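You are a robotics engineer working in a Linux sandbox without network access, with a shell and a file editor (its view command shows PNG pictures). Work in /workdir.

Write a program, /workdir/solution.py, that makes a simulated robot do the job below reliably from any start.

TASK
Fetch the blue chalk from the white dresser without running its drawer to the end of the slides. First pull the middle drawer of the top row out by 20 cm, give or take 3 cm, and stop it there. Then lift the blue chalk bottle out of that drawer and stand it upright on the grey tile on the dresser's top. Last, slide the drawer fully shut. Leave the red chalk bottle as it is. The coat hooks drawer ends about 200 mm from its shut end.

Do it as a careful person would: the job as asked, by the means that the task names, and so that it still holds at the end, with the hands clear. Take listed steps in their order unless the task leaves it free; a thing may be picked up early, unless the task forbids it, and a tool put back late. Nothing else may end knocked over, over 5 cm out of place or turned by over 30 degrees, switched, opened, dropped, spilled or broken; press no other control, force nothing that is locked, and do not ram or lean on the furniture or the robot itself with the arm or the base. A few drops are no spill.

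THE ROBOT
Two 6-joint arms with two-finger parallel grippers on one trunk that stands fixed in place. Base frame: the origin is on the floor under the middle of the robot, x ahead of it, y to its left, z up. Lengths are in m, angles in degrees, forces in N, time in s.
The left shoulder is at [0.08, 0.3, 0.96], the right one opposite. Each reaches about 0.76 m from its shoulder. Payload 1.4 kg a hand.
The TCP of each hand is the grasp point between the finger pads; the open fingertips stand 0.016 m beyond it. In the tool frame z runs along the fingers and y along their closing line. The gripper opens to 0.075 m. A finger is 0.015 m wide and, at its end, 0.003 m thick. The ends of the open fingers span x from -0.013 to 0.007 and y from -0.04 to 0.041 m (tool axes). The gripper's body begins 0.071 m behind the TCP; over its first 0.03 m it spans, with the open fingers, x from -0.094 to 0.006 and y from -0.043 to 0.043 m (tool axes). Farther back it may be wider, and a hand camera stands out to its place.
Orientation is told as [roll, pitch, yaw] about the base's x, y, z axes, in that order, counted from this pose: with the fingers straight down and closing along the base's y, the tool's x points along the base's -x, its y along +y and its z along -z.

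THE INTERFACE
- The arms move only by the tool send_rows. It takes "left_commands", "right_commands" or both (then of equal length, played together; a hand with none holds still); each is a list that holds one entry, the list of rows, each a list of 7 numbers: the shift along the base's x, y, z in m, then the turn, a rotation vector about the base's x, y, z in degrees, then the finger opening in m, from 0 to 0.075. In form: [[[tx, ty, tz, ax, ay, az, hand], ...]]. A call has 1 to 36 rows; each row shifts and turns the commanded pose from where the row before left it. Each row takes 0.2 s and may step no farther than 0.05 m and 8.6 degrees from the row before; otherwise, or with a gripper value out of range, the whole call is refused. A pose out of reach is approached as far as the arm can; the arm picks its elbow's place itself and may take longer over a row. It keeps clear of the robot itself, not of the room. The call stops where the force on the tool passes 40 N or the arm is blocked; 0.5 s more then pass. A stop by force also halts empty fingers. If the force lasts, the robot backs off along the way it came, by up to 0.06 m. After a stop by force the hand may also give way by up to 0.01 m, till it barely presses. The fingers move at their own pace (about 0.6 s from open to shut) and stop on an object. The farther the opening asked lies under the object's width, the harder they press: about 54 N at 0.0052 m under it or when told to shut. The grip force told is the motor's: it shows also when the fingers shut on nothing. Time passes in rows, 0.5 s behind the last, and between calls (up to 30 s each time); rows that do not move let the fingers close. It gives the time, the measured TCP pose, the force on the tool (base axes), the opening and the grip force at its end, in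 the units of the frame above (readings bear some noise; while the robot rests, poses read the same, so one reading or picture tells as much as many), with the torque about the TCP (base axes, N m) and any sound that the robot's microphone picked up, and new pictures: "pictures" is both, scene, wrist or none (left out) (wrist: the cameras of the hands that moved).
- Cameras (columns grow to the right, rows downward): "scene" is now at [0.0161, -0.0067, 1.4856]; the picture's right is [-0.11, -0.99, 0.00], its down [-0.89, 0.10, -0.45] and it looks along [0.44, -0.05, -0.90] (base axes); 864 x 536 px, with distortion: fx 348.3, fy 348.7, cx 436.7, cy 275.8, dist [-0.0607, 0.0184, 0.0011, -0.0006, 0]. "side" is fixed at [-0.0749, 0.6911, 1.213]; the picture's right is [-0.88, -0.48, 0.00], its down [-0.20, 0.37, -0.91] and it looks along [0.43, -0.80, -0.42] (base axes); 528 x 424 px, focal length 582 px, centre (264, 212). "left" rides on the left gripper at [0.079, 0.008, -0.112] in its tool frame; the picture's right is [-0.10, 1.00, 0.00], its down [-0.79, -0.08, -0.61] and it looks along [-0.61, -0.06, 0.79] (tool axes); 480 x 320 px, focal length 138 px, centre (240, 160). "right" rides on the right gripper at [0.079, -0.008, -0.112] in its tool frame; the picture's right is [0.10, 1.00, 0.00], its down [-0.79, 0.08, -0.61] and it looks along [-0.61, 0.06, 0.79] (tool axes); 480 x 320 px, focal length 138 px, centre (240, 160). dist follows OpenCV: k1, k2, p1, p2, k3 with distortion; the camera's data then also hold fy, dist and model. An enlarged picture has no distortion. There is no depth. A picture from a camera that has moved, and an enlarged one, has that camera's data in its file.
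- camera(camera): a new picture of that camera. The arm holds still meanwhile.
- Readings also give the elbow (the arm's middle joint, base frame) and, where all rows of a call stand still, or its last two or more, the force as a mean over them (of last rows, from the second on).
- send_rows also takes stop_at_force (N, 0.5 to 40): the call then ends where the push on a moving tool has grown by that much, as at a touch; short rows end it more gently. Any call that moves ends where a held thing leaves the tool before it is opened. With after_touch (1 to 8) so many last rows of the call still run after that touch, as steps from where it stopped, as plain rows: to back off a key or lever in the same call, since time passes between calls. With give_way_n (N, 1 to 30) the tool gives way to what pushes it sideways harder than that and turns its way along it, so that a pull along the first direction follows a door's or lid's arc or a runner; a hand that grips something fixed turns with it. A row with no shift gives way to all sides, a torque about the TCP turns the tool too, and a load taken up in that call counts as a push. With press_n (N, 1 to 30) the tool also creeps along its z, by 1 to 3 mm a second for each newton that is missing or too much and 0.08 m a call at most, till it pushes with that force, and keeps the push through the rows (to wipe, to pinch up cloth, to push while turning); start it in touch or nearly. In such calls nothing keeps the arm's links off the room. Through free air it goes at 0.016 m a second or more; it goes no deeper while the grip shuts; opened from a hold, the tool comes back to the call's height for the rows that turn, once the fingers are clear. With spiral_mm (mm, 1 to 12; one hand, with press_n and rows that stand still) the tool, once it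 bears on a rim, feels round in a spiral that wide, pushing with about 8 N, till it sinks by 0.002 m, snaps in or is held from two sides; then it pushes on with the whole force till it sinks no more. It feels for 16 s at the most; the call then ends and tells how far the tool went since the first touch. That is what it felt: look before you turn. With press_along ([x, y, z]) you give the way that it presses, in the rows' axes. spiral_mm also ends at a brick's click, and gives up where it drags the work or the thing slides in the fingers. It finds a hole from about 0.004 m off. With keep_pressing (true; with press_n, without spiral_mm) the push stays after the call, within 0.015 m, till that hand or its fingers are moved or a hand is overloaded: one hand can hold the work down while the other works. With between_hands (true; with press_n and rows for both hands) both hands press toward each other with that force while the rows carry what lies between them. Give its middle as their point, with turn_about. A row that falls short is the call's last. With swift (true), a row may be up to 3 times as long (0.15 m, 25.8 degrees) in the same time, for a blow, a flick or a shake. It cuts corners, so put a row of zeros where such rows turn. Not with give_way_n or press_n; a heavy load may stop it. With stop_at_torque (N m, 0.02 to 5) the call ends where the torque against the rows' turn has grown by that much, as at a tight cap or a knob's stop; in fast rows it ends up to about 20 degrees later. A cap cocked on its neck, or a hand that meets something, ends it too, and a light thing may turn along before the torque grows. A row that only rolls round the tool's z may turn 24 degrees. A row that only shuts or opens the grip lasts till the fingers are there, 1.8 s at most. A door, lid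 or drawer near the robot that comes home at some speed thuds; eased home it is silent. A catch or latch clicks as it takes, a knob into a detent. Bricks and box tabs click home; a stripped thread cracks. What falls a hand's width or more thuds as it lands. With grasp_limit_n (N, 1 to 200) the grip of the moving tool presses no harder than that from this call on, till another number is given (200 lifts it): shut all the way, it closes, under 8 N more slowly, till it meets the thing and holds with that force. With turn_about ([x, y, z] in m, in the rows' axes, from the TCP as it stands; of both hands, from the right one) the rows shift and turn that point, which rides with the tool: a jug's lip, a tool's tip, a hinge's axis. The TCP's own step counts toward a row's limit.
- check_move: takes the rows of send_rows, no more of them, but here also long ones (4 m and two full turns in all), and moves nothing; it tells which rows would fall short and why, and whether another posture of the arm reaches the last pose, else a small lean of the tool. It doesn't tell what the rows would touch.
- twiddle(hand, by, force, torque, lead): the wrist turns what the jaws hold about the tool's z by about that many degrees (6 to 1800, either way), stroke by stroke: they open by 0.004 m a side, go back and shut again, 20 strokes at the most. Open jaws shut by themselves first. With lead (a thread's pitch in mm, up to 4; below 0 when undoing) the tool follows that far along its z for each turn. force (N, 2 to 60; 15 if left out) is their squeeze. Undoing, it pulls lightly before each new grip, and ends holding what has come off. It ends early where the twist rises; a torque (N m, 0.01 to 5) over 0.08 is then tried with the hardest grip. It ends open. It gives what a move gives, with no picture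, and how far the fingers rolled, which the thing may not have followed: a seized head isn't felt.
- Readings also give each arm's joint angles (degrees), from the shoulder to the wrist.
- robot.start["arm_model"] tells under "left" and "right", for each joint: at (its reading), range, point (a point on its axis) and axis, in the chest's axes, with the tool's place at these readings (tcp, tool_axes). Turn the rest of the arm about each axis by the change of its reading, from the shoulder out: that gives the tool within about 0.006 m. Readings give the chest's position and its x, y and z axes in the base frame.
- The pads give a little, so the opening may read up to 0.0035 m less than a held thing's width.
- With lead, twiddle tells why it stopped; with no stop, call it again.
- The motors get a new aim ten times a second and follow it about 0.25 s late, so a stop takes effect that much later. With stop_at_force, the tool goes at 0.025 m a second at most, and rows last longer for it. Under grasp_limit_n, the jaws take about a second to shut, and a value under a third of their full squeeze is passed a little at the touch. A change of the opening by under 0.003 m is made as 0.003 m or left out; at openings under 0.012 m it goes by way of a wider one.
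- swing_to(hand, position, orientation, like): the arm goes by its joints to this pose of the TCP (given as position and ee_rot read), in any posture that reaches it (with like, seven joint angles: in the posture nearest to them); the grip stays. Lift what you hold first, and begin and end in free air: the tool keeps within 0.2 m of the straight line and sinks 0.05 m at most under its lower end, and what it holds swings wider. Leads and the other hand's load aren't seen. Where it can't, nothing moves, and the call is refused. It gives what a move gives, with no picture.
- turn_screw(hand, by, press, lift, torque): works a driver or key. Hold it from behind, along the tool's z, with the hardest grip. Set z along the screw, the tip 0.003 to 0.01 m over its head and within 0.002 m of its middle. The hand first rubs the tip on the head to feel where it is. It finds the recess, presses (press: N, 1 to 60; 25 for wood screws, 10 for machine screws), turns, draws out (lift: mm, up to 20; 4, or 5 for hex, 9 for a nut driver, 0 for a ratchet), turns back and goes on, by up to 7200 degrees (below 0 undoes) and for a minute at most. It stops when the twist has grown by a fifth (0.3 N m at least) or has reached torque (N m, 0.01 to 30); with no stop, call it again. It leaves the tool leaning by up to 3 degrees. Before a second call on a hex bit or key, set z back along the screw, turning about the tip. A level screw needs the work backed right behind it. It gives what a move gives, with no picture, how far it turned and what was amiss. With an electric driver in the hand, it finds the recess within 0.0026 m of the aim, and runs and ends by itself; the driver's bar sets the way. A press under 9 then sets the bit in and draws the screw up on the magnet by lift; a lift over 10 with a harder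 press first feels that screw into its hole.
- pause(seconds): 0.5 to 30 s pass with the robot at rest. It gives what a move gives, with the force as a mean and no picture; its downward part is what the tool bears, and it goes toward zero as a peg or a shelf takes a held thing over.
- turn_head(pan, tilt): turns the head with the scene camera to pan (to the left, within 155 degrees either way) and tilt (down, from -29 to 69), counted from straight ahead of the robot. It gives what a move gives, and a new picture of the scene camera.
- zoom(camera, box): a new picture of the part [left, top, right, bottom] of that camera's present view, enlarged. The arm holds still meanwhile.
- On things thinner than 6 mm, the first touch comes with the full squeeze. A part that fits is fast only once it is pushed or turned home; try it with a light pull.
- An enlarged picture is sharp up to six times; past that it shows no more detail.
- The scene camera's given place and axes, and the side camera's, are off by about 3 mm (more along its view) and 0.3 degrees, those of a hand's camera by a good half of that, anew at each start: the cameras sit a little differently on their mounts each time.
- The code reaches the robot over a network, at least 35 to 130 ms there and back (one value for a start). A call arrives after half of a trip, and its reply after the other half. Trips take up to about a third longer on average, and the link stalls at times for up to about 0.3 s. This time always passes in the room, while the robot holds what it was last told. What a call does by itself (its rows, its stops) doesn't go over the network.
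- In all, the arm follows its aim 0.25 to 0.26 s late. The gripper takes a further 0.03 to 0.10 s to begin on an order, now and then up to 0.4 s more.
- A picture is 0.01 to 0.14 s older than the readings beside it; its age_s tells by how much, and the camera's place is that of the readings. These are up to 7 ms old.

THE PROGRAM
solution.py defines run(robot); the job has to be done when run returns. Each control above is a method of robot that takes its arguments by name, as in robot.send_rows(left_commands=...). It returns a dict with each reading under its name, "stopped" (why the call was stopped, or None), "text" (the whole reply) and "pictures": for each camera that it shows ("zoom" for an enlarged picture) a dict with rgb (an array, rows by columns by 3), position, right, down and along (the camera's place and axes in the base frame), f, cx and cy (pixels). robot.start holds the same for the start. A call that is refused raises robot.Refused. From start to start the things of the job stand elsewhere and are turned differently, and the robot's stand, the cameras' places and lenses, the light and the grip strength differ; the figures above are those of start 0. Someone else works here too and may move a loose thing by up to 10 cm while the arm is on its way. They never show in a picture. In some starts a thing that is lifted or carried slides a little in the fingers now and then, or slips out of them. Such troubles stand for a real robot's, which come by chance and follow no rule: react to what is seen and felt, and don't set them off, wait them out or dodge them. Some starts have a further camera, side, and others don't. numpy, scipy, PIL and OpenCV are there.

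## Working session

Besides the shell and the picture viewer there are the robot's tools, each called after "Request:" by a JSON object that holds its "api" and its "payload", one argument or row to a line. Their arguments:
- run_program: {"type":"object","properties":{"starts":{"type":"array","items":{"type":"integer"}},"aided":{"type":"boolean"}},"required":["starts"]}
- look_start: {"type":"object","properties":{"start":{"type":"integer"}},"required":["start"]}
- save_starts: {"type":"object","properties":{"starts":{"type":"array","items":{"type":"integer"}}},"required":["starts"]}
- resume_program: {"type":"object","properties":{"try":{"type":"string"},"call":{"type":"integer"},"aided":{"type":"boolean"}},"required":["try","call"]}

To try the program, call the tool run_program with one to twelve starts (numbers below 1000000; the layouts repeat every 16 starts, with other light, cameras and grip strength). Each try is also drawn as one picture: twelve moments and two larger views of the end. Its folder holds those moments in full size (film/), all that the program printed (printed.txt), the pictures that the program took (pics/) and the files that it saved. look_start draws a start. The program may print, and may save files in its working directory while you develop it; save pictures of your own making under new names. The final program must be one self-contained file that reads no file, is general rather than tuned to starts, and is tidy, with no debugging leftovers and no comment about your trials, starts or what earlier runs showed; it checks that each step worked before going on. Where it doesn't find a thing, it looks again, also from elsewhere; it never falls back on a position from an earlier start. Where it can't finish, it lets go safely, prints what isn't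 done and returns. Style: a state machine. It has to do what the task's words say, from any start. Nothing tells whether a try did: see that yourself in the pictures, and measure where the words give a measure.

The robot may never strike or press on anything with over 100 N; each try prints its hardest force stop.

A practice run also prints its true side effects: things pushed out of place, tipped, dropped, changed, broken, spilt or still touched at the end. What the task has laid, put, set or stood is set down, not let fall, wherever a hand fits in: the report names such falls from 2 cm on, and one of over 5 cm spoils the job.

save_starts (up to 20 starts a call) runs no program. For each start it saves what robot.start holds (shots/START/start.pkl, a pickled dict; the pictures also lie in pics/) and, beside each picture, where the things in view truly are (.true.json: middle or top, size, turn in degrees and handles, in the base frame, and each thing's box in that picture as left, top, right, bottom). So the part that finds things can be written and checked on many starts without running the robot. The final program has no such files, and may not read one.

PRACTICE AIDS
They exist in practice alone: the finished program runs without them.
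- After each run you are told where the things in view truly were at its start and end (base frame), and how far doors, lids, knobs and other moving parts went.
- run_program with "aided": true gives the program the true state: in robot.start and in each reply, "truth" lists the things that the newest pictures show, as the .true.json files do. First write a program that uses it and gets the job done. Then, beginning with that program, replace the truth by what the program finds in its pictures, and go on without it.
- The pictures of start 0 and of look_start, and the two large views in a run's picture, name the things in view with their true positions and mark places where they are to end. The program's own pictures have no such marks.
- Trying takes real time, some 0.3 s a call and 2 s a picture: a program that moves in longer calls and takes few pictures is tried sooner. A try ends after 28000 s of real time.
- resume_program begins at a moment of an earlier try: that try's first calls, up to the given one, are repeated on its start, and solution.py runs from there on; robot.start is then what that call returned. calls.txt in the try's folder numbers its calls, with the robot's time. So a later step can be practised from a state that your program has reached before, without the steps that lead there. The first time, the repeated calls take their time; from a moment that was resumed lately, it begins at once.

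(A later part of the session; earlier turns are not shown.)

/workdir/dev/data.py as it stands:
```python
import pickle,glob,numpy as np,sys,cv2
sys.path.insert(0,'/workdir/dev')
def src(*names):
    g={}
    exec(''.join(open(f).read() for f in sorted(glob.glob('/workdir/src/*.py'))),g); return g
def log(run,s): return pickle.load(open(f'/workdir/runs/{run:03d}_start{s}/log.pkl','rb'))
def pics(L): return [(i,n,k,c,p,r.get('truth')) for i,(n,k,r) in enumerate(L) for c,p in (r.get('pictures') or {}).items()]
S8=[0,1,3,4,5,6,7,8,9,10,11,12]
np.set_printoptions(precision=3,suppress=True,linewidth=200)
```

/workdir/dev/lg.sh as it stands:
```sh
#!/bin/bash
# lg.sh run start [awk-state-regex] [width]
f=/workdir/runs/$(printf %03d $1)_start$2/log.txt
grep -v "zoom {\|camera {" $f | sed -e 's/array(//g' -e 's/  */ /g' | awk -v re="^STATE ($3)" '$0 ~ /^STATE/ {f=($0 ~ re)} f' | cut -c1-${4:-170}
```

View /workdir/runs/015_start13/film.png

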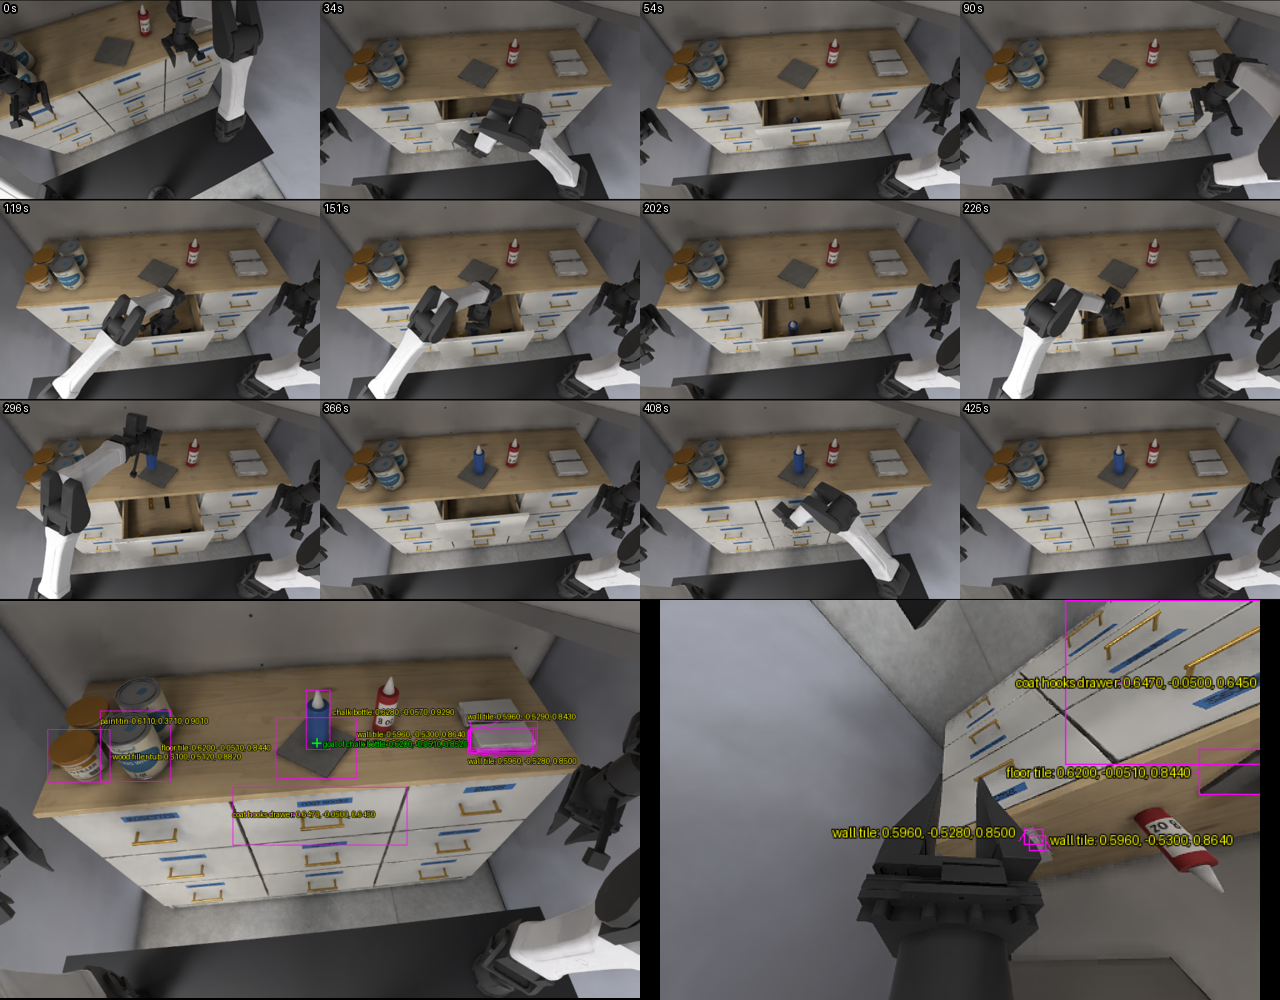

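```bash
cd /workdir
dev/lg.sh 15 3 'slide|push_shut|leave_drawer' 150 | grep -v "g0.030\|g0.069" | head -70; grep "END check_drawer" runs/015_*/log.txt | cut -c1-70
```

```text
STATE slide cpu2
 [20] t27.1 l n8 d[-40. -0. 0.] a[-0. 0. 0.] g0.000 -> [0.4487, 0.0322, 0.709] [39.9, -4.7, -92.7] lag [-30. 6. -3.] F [17.6, -4.6, -6.5] w 0.0097 54.
 [22] t29.3 l n8 d[-40. -0. 0.] a[0. 0. 0.] g0.000 -> [0.4082, 0.0322, 0.7083] [39.5, -4.7, -92.7] lag [-30. 5. -2.] F [15.6, -1.4, -4.6] w 0.0097 53.
 [24] t31.5 l n8 d[-40. -0. 0.] a[0. 0. 0.] g0.000 -> [0.366, 0.0314, 0.7078] [39.1, -4.5, -92.4] lag [-27. 6. -2.] F [16.0, -1.0, -4.3] w 0.0097 54.3
 [26] t33.7 l n8 d[-40. -0. 0.] a[-0. 4. -0.] g0.000 -> [0.3276, 0.0309, 0.7069] [36.3, -4.2, -92.1] lag [-29. 6. -1.] F [15.1, -3.4, -7.0] w 0.0097 5
 [28] t35.9 l n8 d[-40. -0. 0.] a[-0. 12. -0.] g0.000 -> [0.2966, 0.0299, 0.7066] [27.5, -4.3, -92.0] lag [-38. 7. -0.] F [15.3, -2.1, -9.4] w 0.0097 
 END slide opening 0.1533 bottle None held None hold H left [0.466 0.053 0.701] az-90 t-0 way29 None err [([15.7, 2.3, 11.3]), [1.1, 3.3, 0.2]))]
STATE leave_drawer cpu2
 [29] t37.9 l n7 d[38. -7. 0.] a[ 0. -10. 0.] g0.000 -> [0.2996, 0.0323, 0.7066] [29.2, -3.3, -91.6] lag [-3. -2. 0.] F [2.5, 2.9, 0.2] w 0.0097 53.8 
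 END leave_drawer opening 0.1533 bottle None held None hold None None err []
STATE slide cpu3
 [54] t71.2 l n8 d[-40. -0. 0.] a[-1. -1. 0.] g0.000 -> [0.3455, 0.0361, 0.7924] [4.7, -4.3, -91.7] lag [-32. 3. -6.] F [12.7, -2.6, 1.1] w 0.0185 54.
 [56] t73.5 l n8 d[-40. -0. 0.] a[0. 0. 0.] g0.000 -> [0.3131, 0.035, 0.7926] [5.5, -4.8, -91.8] lag [-39. 3. -6.] F [15.3, -1.8, 1.5] w 0.0191 54.4 
 [58] t75.3 l n6 d[-29. -0. 0.] a[0. 0. 0.] g0.000 -> [0.2846, 0.0344, 0.7929] [5.3, -4.9, -91.6] lag [-40. 4. -6.] F [15.8, 0.1, 0.6] w 0.0191 53.6 
 END slide opening 0.2123 bottle None held None hold H left [0.356 0.052 0.787] az-90 t-0 way0 None err [([14.3, 0.2, 3.7]), [-0.5, 2.6, -1.7]))]
STATE leave_drawer cpu3
 [59] t77.4 l n8 d[40. -4. 6.] a[0. 0. 0.] g0.000 -> [0.2893, 0.0382, 0.7917] [1.3, -2.5, -91.5] lag [-5. -4. 1.] F [-4.5, 6.7, -1.3] w 0.0178 54.3 
 END leave_drawer opening 0.2123 bottle None held None hold None None err []
STATE slide cpu15
 [180] t239.5 l n8 d[40. 0. 0.] a[-1. -1. -0.] g0.000 -> [0.3049, 0.0434, 0.7864] [-3.4, -0.4, -91.6] lag [30. -3. -2.] F [-17.4, 2.6, 3.6] w 0.02 54.
 [182] t241.7 l n8 d[40. 0. 0.] a[0. 0. 0.] g0.000 -> [0.3442, 0.044, 0.7863] [-3.9, 0.0, -91.6] lag [30. -4. -2.] F [-16.6, 5.6, 0.7] w 0.0203 53.9 
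 [184] t243.7 l n7 d[35. 0. 0.] a[0. 0. 0.] g0.000 -> [0.3778, 0.0445, 0.786] [-4.5, 0.4, -91.7] lag [31. -4. -1.] F [-17.7, 4.9, 1.7] w 0.0209 53.6 
 END slide opening 0.1316 bottle B[ 0.7544 -0.0033 0.849 ][0. 0. 1.] held None hold H left [0.298 0.052 0.787] az-90 t-0 way0 T[ 0.7909 -0.0023 0.849 
STATE leave_drawer cpu15
 [185] t245.5 l n6 d[-31. 4. 1.] a[0. 0. 0.] g0.000 -> [0.3759, 0.0424, 0.7877] [-0.2, -1.8, -91.3] lag [ 2. 2. -2.] F [1.2, -4.9, -0.2] w 0.0184 53.9
 END leave_drawer opening 0.1316 bottle B[ 0.7544 -0.0033 0.849 ][0. 0. 1.] held None hold None T[ 0.7909 -0.0023 0.849 ] err []
STATE push_shut cpu16
 [210] t279.7 l n8 d[40. 0. 0.] a[-1. -8. 0.] g0.000 -> [0.3436, 0.0375, 0.7074] [37.5, -2.7, -91.4] lag [24. -4. -4.] F [-13.5, 0.5, 14.2] w 0.0097 5
 [211] t281.9 l n8 d[40. 0. 0.] a[ 0. -4. 0.] g0.000 -> [0.3862, 0.0382, 0.7078] [42.6, -2.3, -91.1] lag [22. -4. -5.] F [-16.9, 3.3, 14.1] w 0.0097 5
 [212] t284.0 l n8 d[40. 0. 0.] a[0. 0. 0.] g0.000 -> [0.4271, 0.0386, 0.7082] [43.3, -2.0, -91.0] lag [21. -4. -5.] F [-15.6, 4.5, 12.6] w 0.0097 54.
 [213] t285.4 l n4 d[11. 0. 0.] a[0. 0. 0.] g0.000 -> [0.438, 0.0388, 0.7083] [43.3, -1.9, -90.9] lag [21. -5. -5.] F [-16.7, 4.2, 12.7] w 0.0097 54.2
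 [214] t287.6 l n8 d[5. 0. 0.] a[0. 0. 0.] g0.000 -> [0.443, 0.0389, 0.7084] [43.2, -1.7, -90.8] lag [21. -5. -5.] F [-15.8, 3.6, 12.0] w 0.0097 53.7 
 [215] t289.7 l n8 d[5. 0. 0.] a[0. 0. 0.] g0.000 -> [0.4476, 0.0389, 0.7084] [43.2, -1.6, -90.7] lag [22. -5. -5.] F [-16.5, 3.5, 11.6] w 0.0097 53.7
 [216] t291.9 l n8 d[5. 0. 0.] a[0. 0. 0.] g0.000 -> [0.4526, 0.0389, 0.7082] [43.2, -1.6, -90.7] lag [22. -5. -5.] F [-17.0, 5.1, 12.9] w 0.0097 54.3
 [217] t294.0 l n8 d[5. 0. 0.] a[0. 0. 0.] g0.000 -> [0.4564, 0.039, 0.7082] [42.9, -1.4, -90.7] lag [23. -5. -5.] F [-18.5, 4.7, 13.8] w 0.0097 53.7 
 [218] t296.2 l n8 d[5. 0. 0.] a[0. 0. 0.] g0.000 -> [0.4568, 0.0393, 0.7078] [42.3, -1.1, -90.4] lag [27. -5. -5.] F [-20.3, 5.2, 14.9] w 0.0097 54.0
 [219] t298.4 l n8 d[5. 0. 0.] a[0. 0. 0.] g0.000 -> [0.4571, 0.0395, 0.7075] [41.5, -0.7, -90.2] lag [32. -5. -5.] F [-22.6, 5.9, 16.5] w 0.0097 53.5
 [220] t300.5 l n8 d[5. 0. 0.] a[0. 0. 0.] g0.000 -> [0.4575, 0.0398, 0.7072] [40.9, -0.4, -90.1] lag [37. -5. -4.] F [-24.5, 4.2, 19.4] w 0.0097 54.1
 END push_shut opening 0.0 bottle B[ 0.7544 -0.0033 0.849 ][0. 0. 1.] held None hold H left [0.338 0.052 0.701] az-90 t-0 way27 T[ 0.7909 -0.0023 0.84
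STATE leave_drawer cpu16
 [221] t302.5 l n7 d[-37. 5. 4.] a[-0. 10. -0.] g0.000 -> [0.4569, 0.0375, 0.708] [36.1, -3.1, -91.7] lag [ 1. 2. -1.] F [0.0, -4.4, -2.8] w 0.0095 54
 END leave_drawer opening 0.0 bottle B[ 0.7544 -0.0033 0.849 ][0. 0. 1.] held None hold None T[ 0.7909 -0.0023 0.849 ] err []
runs/015_start13/log.txt:  END check_drawer opening 0.1551 bottle None
runs/015_start13/log.txt:  END check_drawer opening 0.2138 bottle None
runs/015_start13/log.txt:  END check_drawer opening 0.2138 bottle None
runs/015_start13/log.txt:  END check_drawer opening 0.1247 bottle B[ 0
runs/015_start13/log.txt:  END check_drawer opening 0.0 bottle B[ 0.62
runs/015_start15/log.txt:  END check_drawer opening 0.146 bottle None 
runs/015_start15/log.txt:  END check_drawer opening 0.2126 bottle None
runs/015_start15/log.txt:  END check_drawer opening 0.1286 bottle B[ 0
runs/015_start15/log.txt:  END check_drawer opening 0.0 bottle B[ 0.73
runs/015_start3/log.txt:  END check_drawer opening 0.1519 bottle None 
runs/015_start3/log.txt:  END check_drawer opening 0.2105 bottle None 
runs/015_start3/log.txt:  END check_drawer opening 0.2105 bottle None 
runs/015_start3/log.txt:  END check_drawer opening 0.1274 bottle B[ 0.
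runs/015_start3/log.txt:  END check_drawer opening -0.0001 bottle B[ 0
runs/015_start6/log.txt:  END check_drawer opening 0.1533 bottle None 
runs/015_start6/log.txt:  END check_drawer opening 0.2148 bottle None 
runs/015_start6/log.txt:  END check_drawer opening 0.1279 bottle B[0.7
runs/015_start6/log.txt:  END check_drawer opening -0.0 bottle B[0.721
```

```bash
cd /workdir && dev/lg.sh 15 3 'set_down|carry|line_up' 165 | awk '/STATE carry/{n++} n==2' | head -40; echo; for s in 3 6 13 15; do echo "== $s"; grep "END grasp\|END carry\|TROUBLE\|END survey" runs/015_start$s/log.txt | sed -e 's/array(//g' -e 's/  */ /g' -e 's/ T\[.*//' -e 's/opening [0-9.-]* //'| cut -c1-170; done
```

```text
STATE carry cpu12
 [139] t183.1 l n4 d[-0. 0. 12.] a[-0. -0. -0.] g0.000 -> [0.5434, 0.3036, 0.958] [10.1, -81.1, -13.2] lag [ 5. 1. 10.] F [2.4, 0.5, -3.4] w 0.0495 31.5 
 [140] t184.4 l n4 d[ 0. 0. 11.] a[ 0. -1. -0.] g0.000 -> [0.541, 0.3029, 0.9589] [8.7, -80.2, -11.9] lag [ 7. 1. 20.] F [0.3, 0.8, -5.2] w 0.0495 32.1 
 [141] t185.8 l n4 d[ 3. 1. 10.] a[ 0. -2. 0.] g0.000 -> [0.5408, 0.3033, 0.9594] [8.2, -80.1, -11.3] lag [10. 2. 29.] F [1.5, -0.1, -4.6] w 0.0495 31.6 
 [142] t187.1 l n4 d[3. 0. 9.] a[ 0. -2. -0.] g0.000 -> [0.543, 0.3033, 0.9654] [10.4, -81.5, -13.5] lag [11. 2. 32.] F [1.4, 0.3, -3.6] w 0.0495 32.0 
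 [143] t189.1 l n7 d[ 11. -17. 28.] a[ 0. -1. -1.] g0.000 -> [0.5542, 0.2893, 0.9911] [12.9, -82.5, -17.1] lag [10. -1. 34.] F [-3.7, 0.4, -5.3] w 0.0495 32.2 
 [144] t191.5 l n9 d[ 90. -157. 18.] a[ 1. 1. -12.] g0.000 -> [0.644, 0.1331, 1.0178] [23.5, -81.6, -39.9] lag [11. -2. 25.] F [-6.2, 2.7, -3.7] w 0.0495 31.8 
 [145] t193.6 l n8 d[ 77. -129. -11.] a[ -0. 2. -10.] g0.000 -> [0.7252, 0.0069, 1.0048] [12.9, -80.4, -39.2] lag [ 6. -5. 27.] F [-17.4, 7.8, -3.5] w 0.0495 32.0 
 END carry opening 0.2105 bottle None held B[ 0.0965 -0. 0.0202][-0.979 0. -0.206] hold H left [0.742 0.003 0.948] az-24 t78 way60 T[ 0.7909 -0.0023 0.849 ] err [([1
STATE line_up cpu13
 SEE match_bottle (B[0.7375 0.0107 0.8875][-0.005 -0.01 1. ], B[0.7368 0.0109 0.8874][0.01 0.001 1. ])
 SEE survey_top T[ 0.7869 -0.0063 0.849 ]
 SEE match_bottle (B[0.7369 0.011 0.8874][ 0.003 -0.014 1. ], B[0.7342 0.0219 0.889 ][-0.011 -0.084 0.996])
 ERR [([16.9, 8.9, 6.8]), [-2.6, 3.6, 2. ]))]
 END line_up opening 0.2105 bottle None held B[ 0.0967 -0. 0.0196][-0.98 0. -0.197] hold H left [0.742 0.003 0.948] az-24 t79 way60 T[ 0.7909 -0.0023 0.849 ] err [([
STATE set_down cpu13
 [149] t196.2 l n5 d[-0. -6. 1.] a[-5. 1. 0.] g0.000 -> [0.7244, -0.0006, 1.0072] [-11.9, -81.6, -14.1] lag [ 7. -3. 25.] F [9.5, -3.5, -0.5] w 0.0495 32.1 
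 [150] t198.1 l n7 d[ 10. -2. -24.] a[-1. -0. 0.] g0.000 -> [0.7318, -0.0026, 0.9778] [-15.6, -81.1, -10.4] lag [ 9. -3. 31.] F [-8.7, 3.8, -2.3] w 0.0495 31.9 
 [151] t199.3 l n3 d[ 2. -0. -0.] a[-0. -1. 0.] g0.000 -> [0.7355, -0.0034, 0.9818] [-21.2, -82.6, -4.7] lag [ 7. -2. 27.] F [-12.2, 5.0, -1.3] w 0.0495 31.7 
 [152] t200.6 l n4 d[ 0. 0. -5.] a[0. 0. 0.] g0.000 -> [0.7359, -0.0042, 0.9772] [-21.1, -82.5, -4.9] lag [ 7. -2. 27.] F [-3.8, 1.6, -1.7] w 0.0495 32.3 
 [153] t202.0 l n4 d[ 0. 0. -5.] a[0. 0. 0.] g0.000 -> [0.7363, -0.0041, 0.9751] [-21.8, -82.7, -4.1] lag [ 7. -2. 24.] F [-1.1, 0.8, 0.5] w 0.0495 32.3 
 [154] t203.3 l n4 d[ 0. 0. -5.] a[0. 0. 0.] g0.000 -> [0.7362, -0.0048, 0.9727] [-23.1, -83.2, -2.9] lag [ 7. -1. 21.] F [1.5, -0.7, 0.4] w 0.0495 32.0 
 [155] t204.7 l n4 d[ 0. 0. -5.] a[0. 0. 0.] g0.000 -> [0.7367, -0.0049, 0.9723] [-24.9, -83.7, -1.1] lag [ 6. -1. 16.] F [-2.2, 1.1, -0.4] w 0.0495 31.6 
 [156] t206.1 l n4 d[ 0. 0. -5.] a[0. 0. 0.] g0.000 -> [0.7373, -0.0051, 0.9717] [-27.6, -84.3, 1.6] lag [ 6. -1. 12.] F [1.1, -0.2, 1.4] w 0.0495 32.0 
 [157] t207.5 l n4 d[0. 0. 6.] a[0. 0. 0.] g0.000 -> [0.7378, -0.0045, 0.972] [-27.8, -84.4, 1.9] lag [ 5. -1. 18.] F [-9.5, 3.2, -0.3] w 0.0495 31.7 
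 ERR [([23.5, 9.2, 7.3]), [-2.6, 3.6, 2. ]))]
 [158] t208.5 l n1 d[0. 0. 0.] a[0. 0. 0.] g0.069 -> [0.7385, -0.0056, 0.9767] [-33.4, -85.4, 7.4] lag [ 4. -0. 13.] F [-0.7, 0.3, -0.7] w 0.0695 0.0 
 [159] t209.9 l n4 d[-7. 3. 4.] a[-0. 0. 0.] g0.069 -> [0.7328, -0.0042, 0.9808] [-37.4, -85.8, 11.4] lag [ 3. 2. 13.] F [9.5, -4.4, -0.9] w 0.0695 0.0 
 [160] t211.3 l n4 d[-11. 6. 6.] a[ 0. 0. -0.] g0.069 -> [0.7217, 0.0017, 0.9876] [-34.4, -85.4, 8.5] lag [ 3. 2. 13.] F [13.7, -6.8, -1.2] w 0.0695 0.2 
 [161] t212.9 l n5 d[-14. 6. 9.] a[ 0. 0. -0.] g0.069 -> [0.709, 0.0075, 0.9967] [-33.9, -85.3, 8.0] lag [ 2. 2. 13.] F [8.6, -2.3, -0.6] w 0.0695 0.0 
 [162] t214.4 l n5 d[-18. 8. 10.] a[ 0. -0. -0.] g0.069 -> [0.6911, 0.015, 1.0067] [-33.6, -85.3, 7.2] lag [ 1. 2. 13.] F [6.0, -3.1, -1.0] w 0.0695 0.1 
 [163] t216.6 l n8 d[-105. 109. -4.] a[-3. 19. 13.] g0.069 -> [0.5867, 0.1222, 1.0111] [-30.0, -67.6, 17.0] lag [1. 4. 4.] F [5.8, -2.3, 0.2] w 0.0695 0.1 
 [164] t219.6 l n12 d[-201. 215. -25.] a[-5. 37. 26.] g0.069 -> [0.3861, 0.3404, 0.9884] [-14.6, -31.5, 32.2] lag [0. 0. 2.] F [5.6, 0.8, 2.0] w 0.0695 0.0 
 [165] t221.8 l n8 d[-122. 122. -15.] a[-2. 21. 15.] g0.069 -> [0.2612, 0.4618, 0.9735] [-3.2, -13.5, 42.8] lag [4. 1. 2.] F [-3.1, -3.0, -2.5] w 0.0695 0.0 
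 END set_down opening 0.2105 bottle B[ 0.7504 -0.0019 0.849 ][0. 0. 1.] held None hold None T[ 0.7909 -0.0023 0.849 ] err []

== 3
 END survey bottle B[0.4309 0.0107 0.593 ][0. 0. 1.] held None hold None
 END grasp bottle None held B[ 0.0588 -0. 0.0553][-0.639 0. -0.769] hold H left [0.431 0.011 0.678] az-68 t45 way60
 END carry bottle None held B[ 0.0588 -0. 0.0553][-0.639 0. -0.769] hold H left [0.574 0.304 0.92 ] az0 t40 way30
TROUBLE set_down the bottle found no footing
 END survey bottle B[0.5541 0.3105 0.84 ][0. 0. 1.] held None hold None
 END grasp bottle None held B[ 0.0965 -0. 0.0202][-0.979 0. -0.206] hold H left [0.554 0.31 0.939] az0 t80 way85
 END carry bottle None held B[ 0.0965 -0. 0.0202][-0.979 0. -0.206] hold H left [0.742 0.003 0.948] az-24 t78 way60
 END survey bottle B[ 0.7544 -0.0033 0.849 ][0. 0. 1.] held None hold None
 END survey bottle B[ 0.7543 -0.0032 0.849 ][0. 0. 1.] held None hold None
== 6
 END survey bottle B[ 0.3581 -0.0482 0.593 ][ 0. -0. 1.] held None hold None
 END grasp bottle None held B[0.0924 0. 0.0295][-0.944 0. -0.331] hold H left [ 0.358 -0.048 0.692] az-105 t75 way0
 END carry bottle None held B[0.0924 0. 0.0295][-0.944 0. -0.331] hold H left [0.722 0.032 0.946] az-22 t71 way60
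 END survey bottle B[0.7214 0.031 0.849 ][ 0. -0. 1.] held None hold None
 END survey bottle B[0.7214 0.031 0.849 ][ 0. -0. 1.] held None hold None
== 13
 END survey bottle B[ 0.3591 -0.0144 0.593 ][-0. -0. 1.] held None hold None
 END grasp bottle None held B[-0.0193 0. 0.1133][ 0.169 0. -0.986] hold H left [ 0.359 -0.014 0.705] az-52 t-10 way0
 END carry bottle None held B[-0.0193 0. 0.1133][ 0.169 0. -0.986] hold H left [ 0.404 -0.019 0.708] az-103 t-10 way30
 END survey bottle B[ 0.3915 -0.0049 0.593 ][0. 0. 1.] held None hold None
 END grasp bottle None held B[0.0671 0. 0.0732][-0.658 -0. -0.753] hold H right [ 0.391 -0.005 0.692] az90 t45 way30
TROUBLE carry the right arm was stopped: stopped in row 7 (right hand): the held thing left the tool; the commanded pose is now the measured one
 END survey bottle B[ 0.3994 -0.002 0.593 ][-0. 0. 1.] held None hold None
 END grasp bottle None held B[0.0419 0. 0.0895][-0.385 0. -0.923] hold H left [ 0.399 -0.002 0.692] az-83 t25 way30
 END carry bottle None held B[0.0419 0. 0.0895][-0.385 0. -0.923] hold H left [0.57 0.2 0.939] az-11 t23 way30
 END survey bottle B[0.5722 0.1995 0.84 ][-0. -0. 1.] held None hold None
 END grasp bottle None held B[0.0885 0. 0.0492][-0.872 0. -0.49 ] hold H left [0.572 0.199 0.939] az-7 t60 way60
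 END carry bottle None held B[0.0885 0. 0.0492][-0.872 0. -0.49 ] hold H left [ 0.619 -0.051 0.95 ] az-32 t61 way60
 END survey bottle B[ 0.6299 -0.0567 0.849 ][ 0. -0. 1.] held None hold None
 END survey bottle B[ 0.6298 -0.0566 0.849 ][ 0. -0. 1.] held None hold None
== 15
 END survey bottle B[ 0.451 -0.0104 0.593 ][-0. 0. 1.] held None hold None
 END grasp bottle None held B[0.047 0. 0.0702][-0.536 -0. -0.844] hold H left [ 0.451 -0.01 0.678] az-60 t35 way85
 END carry bottle None held B[0.047 0. 0.0702][-0.536 -0. -0.844] hold H left [0.571 0.147 0.924] az-17 t32 way30
 END survey bottle B[0.5722 0.1474 0.84 ][ 0. -0. 1.] held None hold None
 END grasp bottle None held B[ 0.0946 -0. 0.0273][-0.956 0. -0.293] hold H right [0.572 0.147 0.939] az30 t75 way85
 END carry bottle None held B[ 0.0946 -0. 0.0273][-0.956 0. -0.293] hold H right [ 0.729 -0.017 0.947] az23 t73 way60
 END survey bottle B[ 0.7338 -0.0133 0.849 ][ 0. -0. 1.] held None hold None
 END survey bottle B[ 0.7338 -0.0132 0.849 ][ 0. -0. 1.] held None hold None
```

```bash
cd /workdir && dev/lg.sh 15 3 'set_down|carry|line_up|recover' 175 | awk '/STATE carry/{n++} n==1' | tail -32; cat > dev/tr.py <<'EOF'
# tr.py run start from to : truth of the blue bottle at calls
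from data import *
L=log(int(sys.argv[1]),int(sys.argv[2])); last=None
for i in range(int(sys.argv[3]),min(len(L),int(sys.argv[4])+1)):
    for t in L[i][2].get('truth') or []:
        if t['name']=='chalk bottle' and not(abs(t['yaw']+90)<1 and abs(t['centre'][2]-.92)<.001):
            s=f"{t['centre']} tilt{t.get('tilt')} z{t.get('foot_top_z')}"
            if s!=last: print(i,s)
            last=s
EOF
cd dev; python3 tr.py 15 3 96 125; python3 tr.py 15 3 138 160
```

```text
 [93] t123.9 l n3 d[ 5. -4. 3.] a[-1. -1. -0.] g0.000 -> [0.4259, -0.0001, 0.7042] [6.1, -49.7, -78.1] lag [ 10. -10. 13.] F [-0.7, 0.4, -2.1] w 0.0497 29.5 
 [94] t126.0 l n8 d[-29. 20. 46.] a[ 1. 1. -5.] g0.000 -> [0.3992, 0.0169, 0.7495] [5.4, -49.0, -82.1] lag [ 8. -7. 14.] F [2.1, -2.4, -7.2] w 0.0495 30.2 
 [95] t128.2 l n8 d[ 11. 84. 123.] a[-1. 1. 17.] g0.000 -> [0.41, 0.0976, 0.8731] [4.2, -49.7, -65.4] lag [ 7. -4. 13.] F [3.2, -1.4, -5.1] w 0.0495 29.9 
 [96] t130.8 l n10 d[ 99. 138. 106.] a[ 0. 4. 40.] g0.000 -> [0.506, 0.2333, 0.9798] [1.1, -46.2, -23.3] lag [10. -2. 12.] F [-5.5, 0.4, -4.4] w 0.0493 28.1 
 [97] t132.5 l n6 d[74. 60. -9.] a[ 2. 2. 17.] g0.000 -> [0.5794, 0.2903, 0.9705] [3.5, -43.8, -8.9] lag [10. 1. 12.] F [-5.7, 0.2, -4.7] w 0.0493 28.3 
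 END carry opening 0.2105 bottle None held B[ 0.0588 -0. 0.0553][-0.639 0. -0.769] hold H left [0.574 0.304 0.92 ] az0 t40 way30 T[ 0.7909 -0.0023 0.849 ] err [([12.1, 9.5, 3.
STATE line_up cpu8
 SEE match_bottle (B[0.5641 0.3004 0.8801][0.001 0.007 1. ], B[0.5636 0.3004 0.8591][0.057 0.009 0.998])
 SEE survey_top T[ 0.7909 -0.0023 0.849 ]
 SEE match_bottle (B[0.5636 0.3002 0.8591][0.057 0.007 0.998], B[0.5697 0.299 0.8606][ 0.054 -0.041 0.998])
 ERR [([6.2, 4. , 6.5]), [-2.5, 4.3, -3.2]))]
 END line_up opening 0.2105 bottle None held B[0.0726 0. 0.0711][-0.681 0. -0.732] hold H left [0.569 0.304 0.942] az0 t43 way30 T[ 0.7909 -0.0023 0.849 ] err [([6.2, 4. , 6.5
STATE set_down cpu8
 [101] t135.3 l n6 d[-11. 9. 20.] a[-2. -3. 3.] g0.000 -> [0.5714, 0.3004, 0.9819] [0.9, -45.7, -3.8] lag [ 7. 0. 21.] F [6.4, 0.7, -1.6] w 0.0493 28.9 
 [102] t136.7 l n4 d[-3. -1. 9.] a[-0. -1. -0.] g0.000 -> [0.5686, 0.3, 0.99] [0.7, -46.9, -3.6] lag [ 7. -0. 21.] F [5.7, 0.4, -1.1] w 0.0493 28.3 
 [103] t138.4 l n6 d[ -0. -0. -21.] a[ 0. -0. -1.] g0.000 -> [0.567, 0.2998, 0.9711] [0.8, -47.5, -4.0] lag [ 8. -1. 19.] F [4.6, 0.3, -1.9] w 0.0493 28.6 
 [104] t139.8 l n4 d[ 1. -0. -9.] a[ 0. 0. -0.] g0.000 -> [0.5675, 0.2995, 0.9671] [0.6, -47.8, -4.1] lag [ 9. -1. 14.] F [2.0, -0.6, -1.5] w 0.0493 28.6 
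 [105] t141.2 l n4 d[ 0. 0. -5.] a[0. 0. 0.] g0.000 -> [0.5673, 0.2999, 0.9639] [0.7, -48.0, -4.1] lag [ 9. -1. 12.] F [1.4, -0.2, -1.1] w 0.0493 28.7 
 [106] t142.5 l n4 d[ 0. 0. -5.] a[0. 0. 0.] g0.000 -> [0.5672, 0.3002, 0.9604] [0.7, -48.2, -4.1] lag [ 9. -1. 11.] F [2.7, -1.6, 0.5] w 0.0493 28.7 
 [107] t143.9 l n4 d[ 0. 0. -5.] a[0. 0. 0.] g0.000 -> [0.5672, 0.2994, 0.9577] [0.7, -48.3, -4.2] lag [ 9. -1. 9.] F [0.2, -0.3, 0.1] w 0.0493 28.7 
 [108] t146.0 l n4 d[ 0. 0. -5.] a[0. 0. 0.] g0.000 -> [0.5822, 0.2996, 0.9696] [1.5, -53.2, -5.2] lag [-6. -1. -8.] F [-6.0, 0.0, -0.8] w 0.0389 18.6 
 [109] t147.9 l n4 d[0. 0. 6.] a[0. 0. 0.] g0.000 -> [0.5842, 0.2984, 0.9732] [1.5, -53.8, -5.3] lag [-8. 0. -6.] F [-0.4, 0.4, -0.1] w 0.0115 30.6 stopped in row 2 (left hand
TROUBLE set_down the bottle found no footing
STATE recover cpu8
 [110] t149.1 l n1 d[0. 0. 0.] a[0. 0. 0.] g0.069 -> [0.5843, 0.2986, 0.9731] [1.5, -53.8, -5.3] lag [-0. -0. 0.] F [1.5, 0.2, 0.2] w 0.0686 0.0 
 [111] t150.5 l n4 d[-4. -0. 8.] a[0. 0. 0.] g0.069 -> [0.582, 0.2986, 0.9759] [1.5, -53.7, -5.3] lag [-2. -0. 5.] F [5.3, -0.6, -0.4] w 0.0686 0.0 
 [112] t152.0 l n5 d[-8. -0. 15.] a[-0. -0. 0.] g0.069 -> [0.5723, 0.2986, 0.9889] [1.4, -53.2, -5.2] lag [-1. -0. 7.] F [2.6, 0.7, -0.5] w 0.0686 0.1 
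 [113] t153.6 l n5 d[-7. -0. 18.] a[ 0. -1. -0.] g0.069 -> [0.5644, 0.2986, 1.0066] [1.5, -53.7, -5.3] lag [-0. -0. 8.] F [1.6, -0.4, -1.7] w 0.0686 0.0 
 [114] t155.1 l n5 d[-10. -0. 18.] a[-0. -0. -0.] g0.069 -> [0.5551, 0.298, 1.0237] [1.5, -53.5, -5.3] lag [-1. -0. 9.] F [0.6, -0.4, -2.8] w 0.0686 0.0 
 [115] t158.1 l n12 d[-257. 131. -46.] a[-12. 32. 32.] g0.069 -> [0.3003, 0.4306, 0.9859] [-3.9, -21.5, 31.4] lag [-3. -1. 1.] F [3.0, 0.8, 1.6] w 0.0686 0.1 
 [116] t159.7 l n5 d[-52. 24. -18.] a[-2. 7. 6.] g0.069 -> [0.2487, 0.4544, 0.9684] [-2.0, -14.6, 37.0] lag [-3. -1. 0.] F [2.7, 0.8, 0.6] w 0.0686 0.0 
 END recover opening 0.2105 bottle None held None hold None T[ 0.7909 -0.0023 0.849 ] err []
96 [0.504, 0.235, 0.944] tilt3 z[0.862, 1.026]
97 [0.576, 0.291, 0.935] tilt6 z[0.852, 1.017]
99 [0.576, 0.292, 0.935] tilt6 z[0.852, 1.017]
101 [0.569, 0.301, 0.945] tilt4 z[0.862, 1.027]
102 [0.567, 0.301, 0.952] tilt3 z[0.871, 1.034]
103 [0.566, 0.301, 0.934] tilt2 z[0.852, 1.015]
104 [0.566, 0.3, 0.93] tilt2 z[0.849, 1.011]
105 [0.566, 0.3, 0.927] tilt2 z[0.846, 1.008]
106 [0.566, 0.3, 0.924] tilt2 z[0.843, 1.005]
107 [0.566, 0.3, 0.921] tilt1 z[0.84, 1.002]
108 [0.555, 0.301, 0.923] tilt7 z[0.839, 1.006]
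109 [0.55, 0.302, 0.92] tilt0 z[0.84, 1.0]
138 [0.55, 0.304, 0.92] tilt0 z[0.84, 1.0]
139 [0.549, 0.304, 0.921] tilt1 z[0.84, 1.001]
140 [0.546, 0.304, 0.921] tilt2 z[0.84, 1.002]
141 [0.546, 0.304, 0.921] tilt2 z[0.84, 1.003]
142 [0.549, 0.304, 0.927] tilt1 z[0.846, 1.007]
143 [0.561, 0.293, 0.953] tilt0 z[0.872, 1.033]
144 [0.653, 0.14, 0.98] tilt2 z[0.898, 1.061]
145 [0.733, 0.014, 0.963] tilt3 z[0.882, 1.045]
146 [0.733, 0.014, 0.964] tilt3 z[0.882, 1.045]
149 [0.732, 0.006, 0.965] tilt3 z[0.884, 1.047]
150 [0.738, 0.002, 0.935] tilt4 z[0.853, 1.017]
151 [0.742, 0.0, 0.939] tilt4 z[0.857, 1.022]
152 [0.742, 0.0, 0.935] tilt4 z[0.852, 1.017]
153 [0.743, 0.0, 0.933] tilt4 z[0.85, 1.015]
154 [0.744, -0.001, 0.931] tilt4 z[0.848, 1.013]
155 [0.745, -0.001, 0.931] tilt4 z[0.848, 1.013]
156 [0.746, -0.001, 0.931] tilt4 z[0.848, 1.013]
158 [0.746, -0.008, 0.929] tilt0 z[0.849, 1.009]
```

```bash
cd /workdir && dev/lg.sh 15 13 'grasp|set_down|carry|line_up|recover' 160 | sed -n '1,200p' | grep -v "SEE survey" | awk '/STATE grasp/{n++} n==2' | tail -42; cd dev;  python3 tr.py 15 13 60 200
```

```text
STATE grasp cpu8
 [118] t165.4 r n10 d[ 82. 169. -67.] a[ -3. -20. 56.] g0.069 -> [0.3293, -0.292, 0.9016] [2.4, -30.8, 14.1] lag [-2. 1. -3.] F [-3.7, 1.4, -1.1] w 0.0686 0.1 
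 [119] t167.8 r n9 d[ 57. 161. -64.] a[ 8. -12. 50.] g0.069 -> [0.3817, -0.1322, 0.8352] [0.9, -44.2, 65.7] lag [ 3. 3. -0.] F [-5.7, -2.9, 1.9] w 0.0686 0.1 
 [120] t169.0 r n3 d[ 9. 18. -7.] a[ 0. -1. 5.] g0.069 -> [0.3933, -0.1124, 0.8301] [-0.5, -45.5, 71.5] lag [-0. 1. -3.] F [-0.3, -0.8, -0.1] w 0.0686 0.2 
 SEE match_bottle (B[ 0.3915 -0.0049 0.593 ][0. 0. 1.], B[ 0.3987 -0.0115 0.5931][-0.037 0.009 0.999])
 ERR [([-2.1, 2.6, 3.4]), [-0.5, 0.2, 2.6]))]
 [122] t170.6 r n4 d[-1. -6. -1.] a[-1. -2. 1.] g0.069 -> [0.3942, -0.1145, 0.8284] [-2.6, -45.2, 74.7] lag [-2. -3. -2.] F [0.7, 0.4, 0.0] w 0.0686 0.0 
 [123] t172.2 r n5 d[ 3. 49. -44.] a[-0. -0. 14.] g0.069 -> [0.3963, -0.0696, 0.7864] [-3.4, -44.5, 88.4] lag [-1. 1. -4.] F [-4.7, -2.0, 2.5] w 0.0686 0.1 
 SEE match_bottle (B[ 0.3915 -0.0049 0.593 ][0. 0. 1.], B[ 0.3895 -0.0033 0.5928][-0.001 -0.006 1. ])
 ERR [([-2.1, 0.9, 2.6]), [-0.2, 0.5, 2.9]))]
 [125] t174.2 r n6 d[ -4. 31. -42.] a[1. 0. 6.] g0.069 -> [0.3915, -0.039, 0.7452] [-2.6, -45.5, 94.0] lag [-0. 2. -5.] F [-2.6, -1.9, 1.7] w 0.0686 0.2 
 SEE match_bottle (B[ 0.3915 -0.0049 0.593 ][0. 0. 1.], B[ 0.3896 -0.002 0.5929][-0.002 -0.007 1. ])
 ERR [([-0.9, -0.9, 1. ]), [0.1, 0.9, 3.3]))]
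 [127] t175.9 r n4 d[ -1. 18. -27.] a[ 0. -0. 0.] g0.069 -> [0.391, -0.0198, 0.7173] [-3.5, -46.2, 95.3] lag [-1. 0. -4.] F [-1.2, -2.2, 4.0] w 0.0686 0.1 
 SEE match_bottle (B[ 0.3915 -0.0049 0.593 ][0. 0. 1.], B[ 0.3901 -0.002 0.5934][ 0.003 -0.007 1. ])
 ERR [([ 0.8, -1.8, -0.3]), [0.2, 1.3, 3.1]))]
 [129] t177.5 r n4 d[ -1. 16. -25.] a[ 0. 0. -0.] g0.069 -> [0.3889, -0.0041, 0.6924] [-3.4, -46.4, 95.0] lag [ 0. 0. -4.] F [-1.7, -2.5, 2.5] w 0.0686 0.1 
 [130] t179.4 r n1 d[0. 0. 0.] a[0. 0. 0.] g0.000 -> [0.3906, -0.0033, 0.6925] [-3.4, -46.4, 94.9] lag [-2. -1. -4.] F [-0.5, -1.3, 2.2] w 0.0511 34.0 
 SEE match_bottle (B[ 0.3915 -0.0049 0.593 ][0. 0. 1.], B[0.3922 0.0006 0.593 ][ 0.011 -0.07 0.997])
 END grasp opening 0.2138 bottle None held B[0.0671 0. 0.0732][-0.658 -0. -0.753] hold H right [ 0.391 -0.005 0.692] az90 t45 way30 T[ 0.6186 -0.0504 0.849 ] er
STATE carry cpu11
 [132] t181.3 r n4 d[ 0. 0. 12.] a[-0. -0. -0.] g0.000 -> [0.3891, -0.0042, 0.6937] [-2.9, -46.2, 94.6] lag [-0. 0. 7.] F [0.9, 0.5, -4.7] w 0.0511 33.6 
 [133] t183.2 r n4 d[ 2. 1. 11.] a[ 0. -0. -0.] g0.000 -> [0.3873, -0.0071, 0.7043] [-2.3, -45.4, 93.8] lag [3. 4. 7.] F [1.6, 0.2, -3.3] w 0.0508 31.0 
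 [134] t184.3 r n3 d[3. 4. 0.] a[ 1. -1. 0.] g0.000 -> [0.388, -0.0063, 0.7045] [-2.7, -45.6, 94.1] lag [6. 7. 7.] F [0.0, -0.6, -1.9] w 0.0508 31.2 
 [135] t187.8 r n7 d[ 7. 1. 32.] a[ 1. -0. -2.] g0.000 -> [0.3974, 0.0016, 0.74] [-4.2, -47.9, 93.3] lag [ 4. -0. 3.] F [-2.2, -1.0, 1.0] w 0.0203 33.2 stopped 
TROUBLE carry the right arm was stopped: stopped in row 7 (right hand): the held thing left the tool; the commanded pose is now the measured one
STATE recover cpu12
 [136] t188.8 r n1 d[0. 0. 0.] a[0. 0. 0.] g0.069 -> [0.3979, 0.0011, 0.7402] [-4.2, -47.9, 93.2] lag [-1. 0. -0.] F [1.1, 0.1, -1.4] w 0.0693 0.0 
 [137] t190.2 r n4 d[ 0. -4. 8.] a[-0. -0. -0.] g0.069 -> [0.397, -0.0021, 0.7431] [-3.7, -47.6, 92.7] lag [ 0. -1. 5.] F [2.4, 2.3, -5.0] w 0.0693 0.0 
 [138] t191.8 r n5 d[ 1. -7. 15.] a[ 0. -0. 0.] g0.069 -> [0.3984, -0.0086, 0.7581] [-4.5, -47.7, 93.5] lag [-0. -2. 5.] F [2.7, 2.8, -2.0] w 0.0693 0.0 
 [139] t193.4 r n5 d[ -0. -10. 16.] a[ 0. 0. -0.] g0.069 -> [0.3978, -0.0188, 0.7754] [-4.5, -47.8, 93.3] lag [ 0. -1. 4.] F [2.7, 1.6, -2.6] w 0.0693 0.0 
 [140] t195.1 r n5 d[ 0. -10. 17.] a[0. 0. 0.] g0.069 -> [0.3957, -0.0311, 0.7899] [-3.2, -47.9, 92.6] lag [2. 1. 6.] F [5.6, 2.3, -3.6] w 0.0693 0.0 
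 [141] t197.4 r n8 d[ -32. -137. 72.] a[ -3. 5. -39.] g0.069 -> [0.3675, -0.1632, 0.8676] [0.7, -43.8, 52.0] lag [-1. -4. 1.] F [3.6, 0.7, -2.8] w 0.0693 0.1 
 [142] t200.0 r n10 d[ -64. -190. 56.] a[ -8. 17. -56.] g0.069 -> [0.3026, -0.3552, 0.9244] [0.5, -24.3, -3.6] lag [-1. -1. -0.] F [0.7, 1.9, -0.7] w 0.0693 0.3
 [143] t202.1 r n7 d[-57. -98. 36.] a[ 4. 13. -33.] g0.069 -> [0.2456, -0.4519, 0.9597] [-0.4, -11.4, -37.0] lag [-0. -3. 0.] F [1.6, 0.3, 0.7] w 0.0693 0.0 
 END recover opening 0.2138 bottle None held None hold None T[ 0.6186 -0.0504 0.849 ] err []
60 [0.356, -0.015, 0.673] tilt0 z[0.593, 0.753]
90 [0.353, -0.01, 0.674] tilt1 z[0.594, 0.755]
91 [0.356, -0.014, 0.683] tilt0 z[0.603, 0.763]
92 [0.359, -0.006, 0.702] tilt1 z[0.622, 0.783]
93 [0.38, 0.015, 0.722] tilt3 z[0.641, 0.804]
94 [0.396, -0.008, 0.724] tilt3 z[0.643, 0.805]
96 [0.395, -0.008, 0.718] tilt3 z[0.636, 0.799]
97 [0.391, -0.004, 0.711] tilt3 z[0.629, 0.793]
98 [0.392, -0.006, 0.714] tilt3 z[0.632, 0.796]
99 [0.393, -0.007, 0.696] tilt3 z[0.615, 0.778]
100 [0.393, -0.007, 0.687] tilt3 z[0.605, 0.768]
101 [0.393, -0.007, 0.681] tilt3 z[0.599, 0.762]
102 [0.392, -0.005, 0.675] tilt3 z[0.593, 0.757]
103 [0.392, -0.006, 0.674] tilt3 z[0.593, 0.756]
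107 [0.388, -0.006, 0.673] tilt0 z[0.593, 0.753]
130 [0.39, -0.005, 0.673] tilt0 z[0.593, 0.753]
132 [0.388, -0.007, 0.673] tilt0 z[0.593, 0.753]
133 [0.385, -0.012, 0.674] tilt2 z[0.593, 0.755]
134 [0.386, -0.011, 0.674] tilt2 z[0.593, 0.755]
135 [0.397, -0.003, 0.673] tilt0 z[0.593, 0.753]
136 [0.396, -0.003, 0.673] tilt0 z[0.593, 0.753]
159 [0.399, -0.003, 0.673] tilt0 z[0.593, 0.753]
162 [0.393, 0.003, 0.678] tilt2 z[0.597, 0.759]
163 [0.395, 0.002, 0.681] tilt1 z[0.601, 0.762]
164 [0.396, 0.0, 0.682] tilt1 z[0.601, 0.762]
165 [0.396, -0.001, 0.725] tilt1 z[0.645, 0.806]
166 [0.415, 0.086, 0.869] tilt1 z[0.789, 0.95]
167 [0.541, 0.184, 0.973] tilt2 z[0.891, 1.054]
168 [0.562, 0.194, 0.957] tilt3 z[0.875, 1.039]
169 [0.562, 0.194, 0.956] tilt3 z[0.875, 1.038]
171 [0.562, 0.195, 0.956] tilt3 z[0.875, 1.038]
172 [0.557, 0.203, 0.951] tilt3 z[0.87, 1.033]
173 [0.556, 0.203, 0.96] tilt2 z[0.879, 1.041]
174 [0.564, 0.201, 0.95] tilt1 z[0.87, 1.03]
175 [0.567, 0.201, 0.936] tilt1 z[0.855, 1.016]
176 [0.568, 0.2, 0.93] tilt1 z[0.85, 1.011]
177 [0.568, 0.2, 0.925] tilt1 z[0.844, 1.006]
178 [0.569, 0.2, 0.92] tilt1 z[0.84, 1.001]
179 [0.568, 0.2, 0.92] tilt1 z[0.84, 1.001]
181 [0.57, 0.2, 0.92] tilt1 z[0.84, 1.001]
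183 [0.57, 0.199, 0.92] tilt0 z[0.84, 1.0]
```

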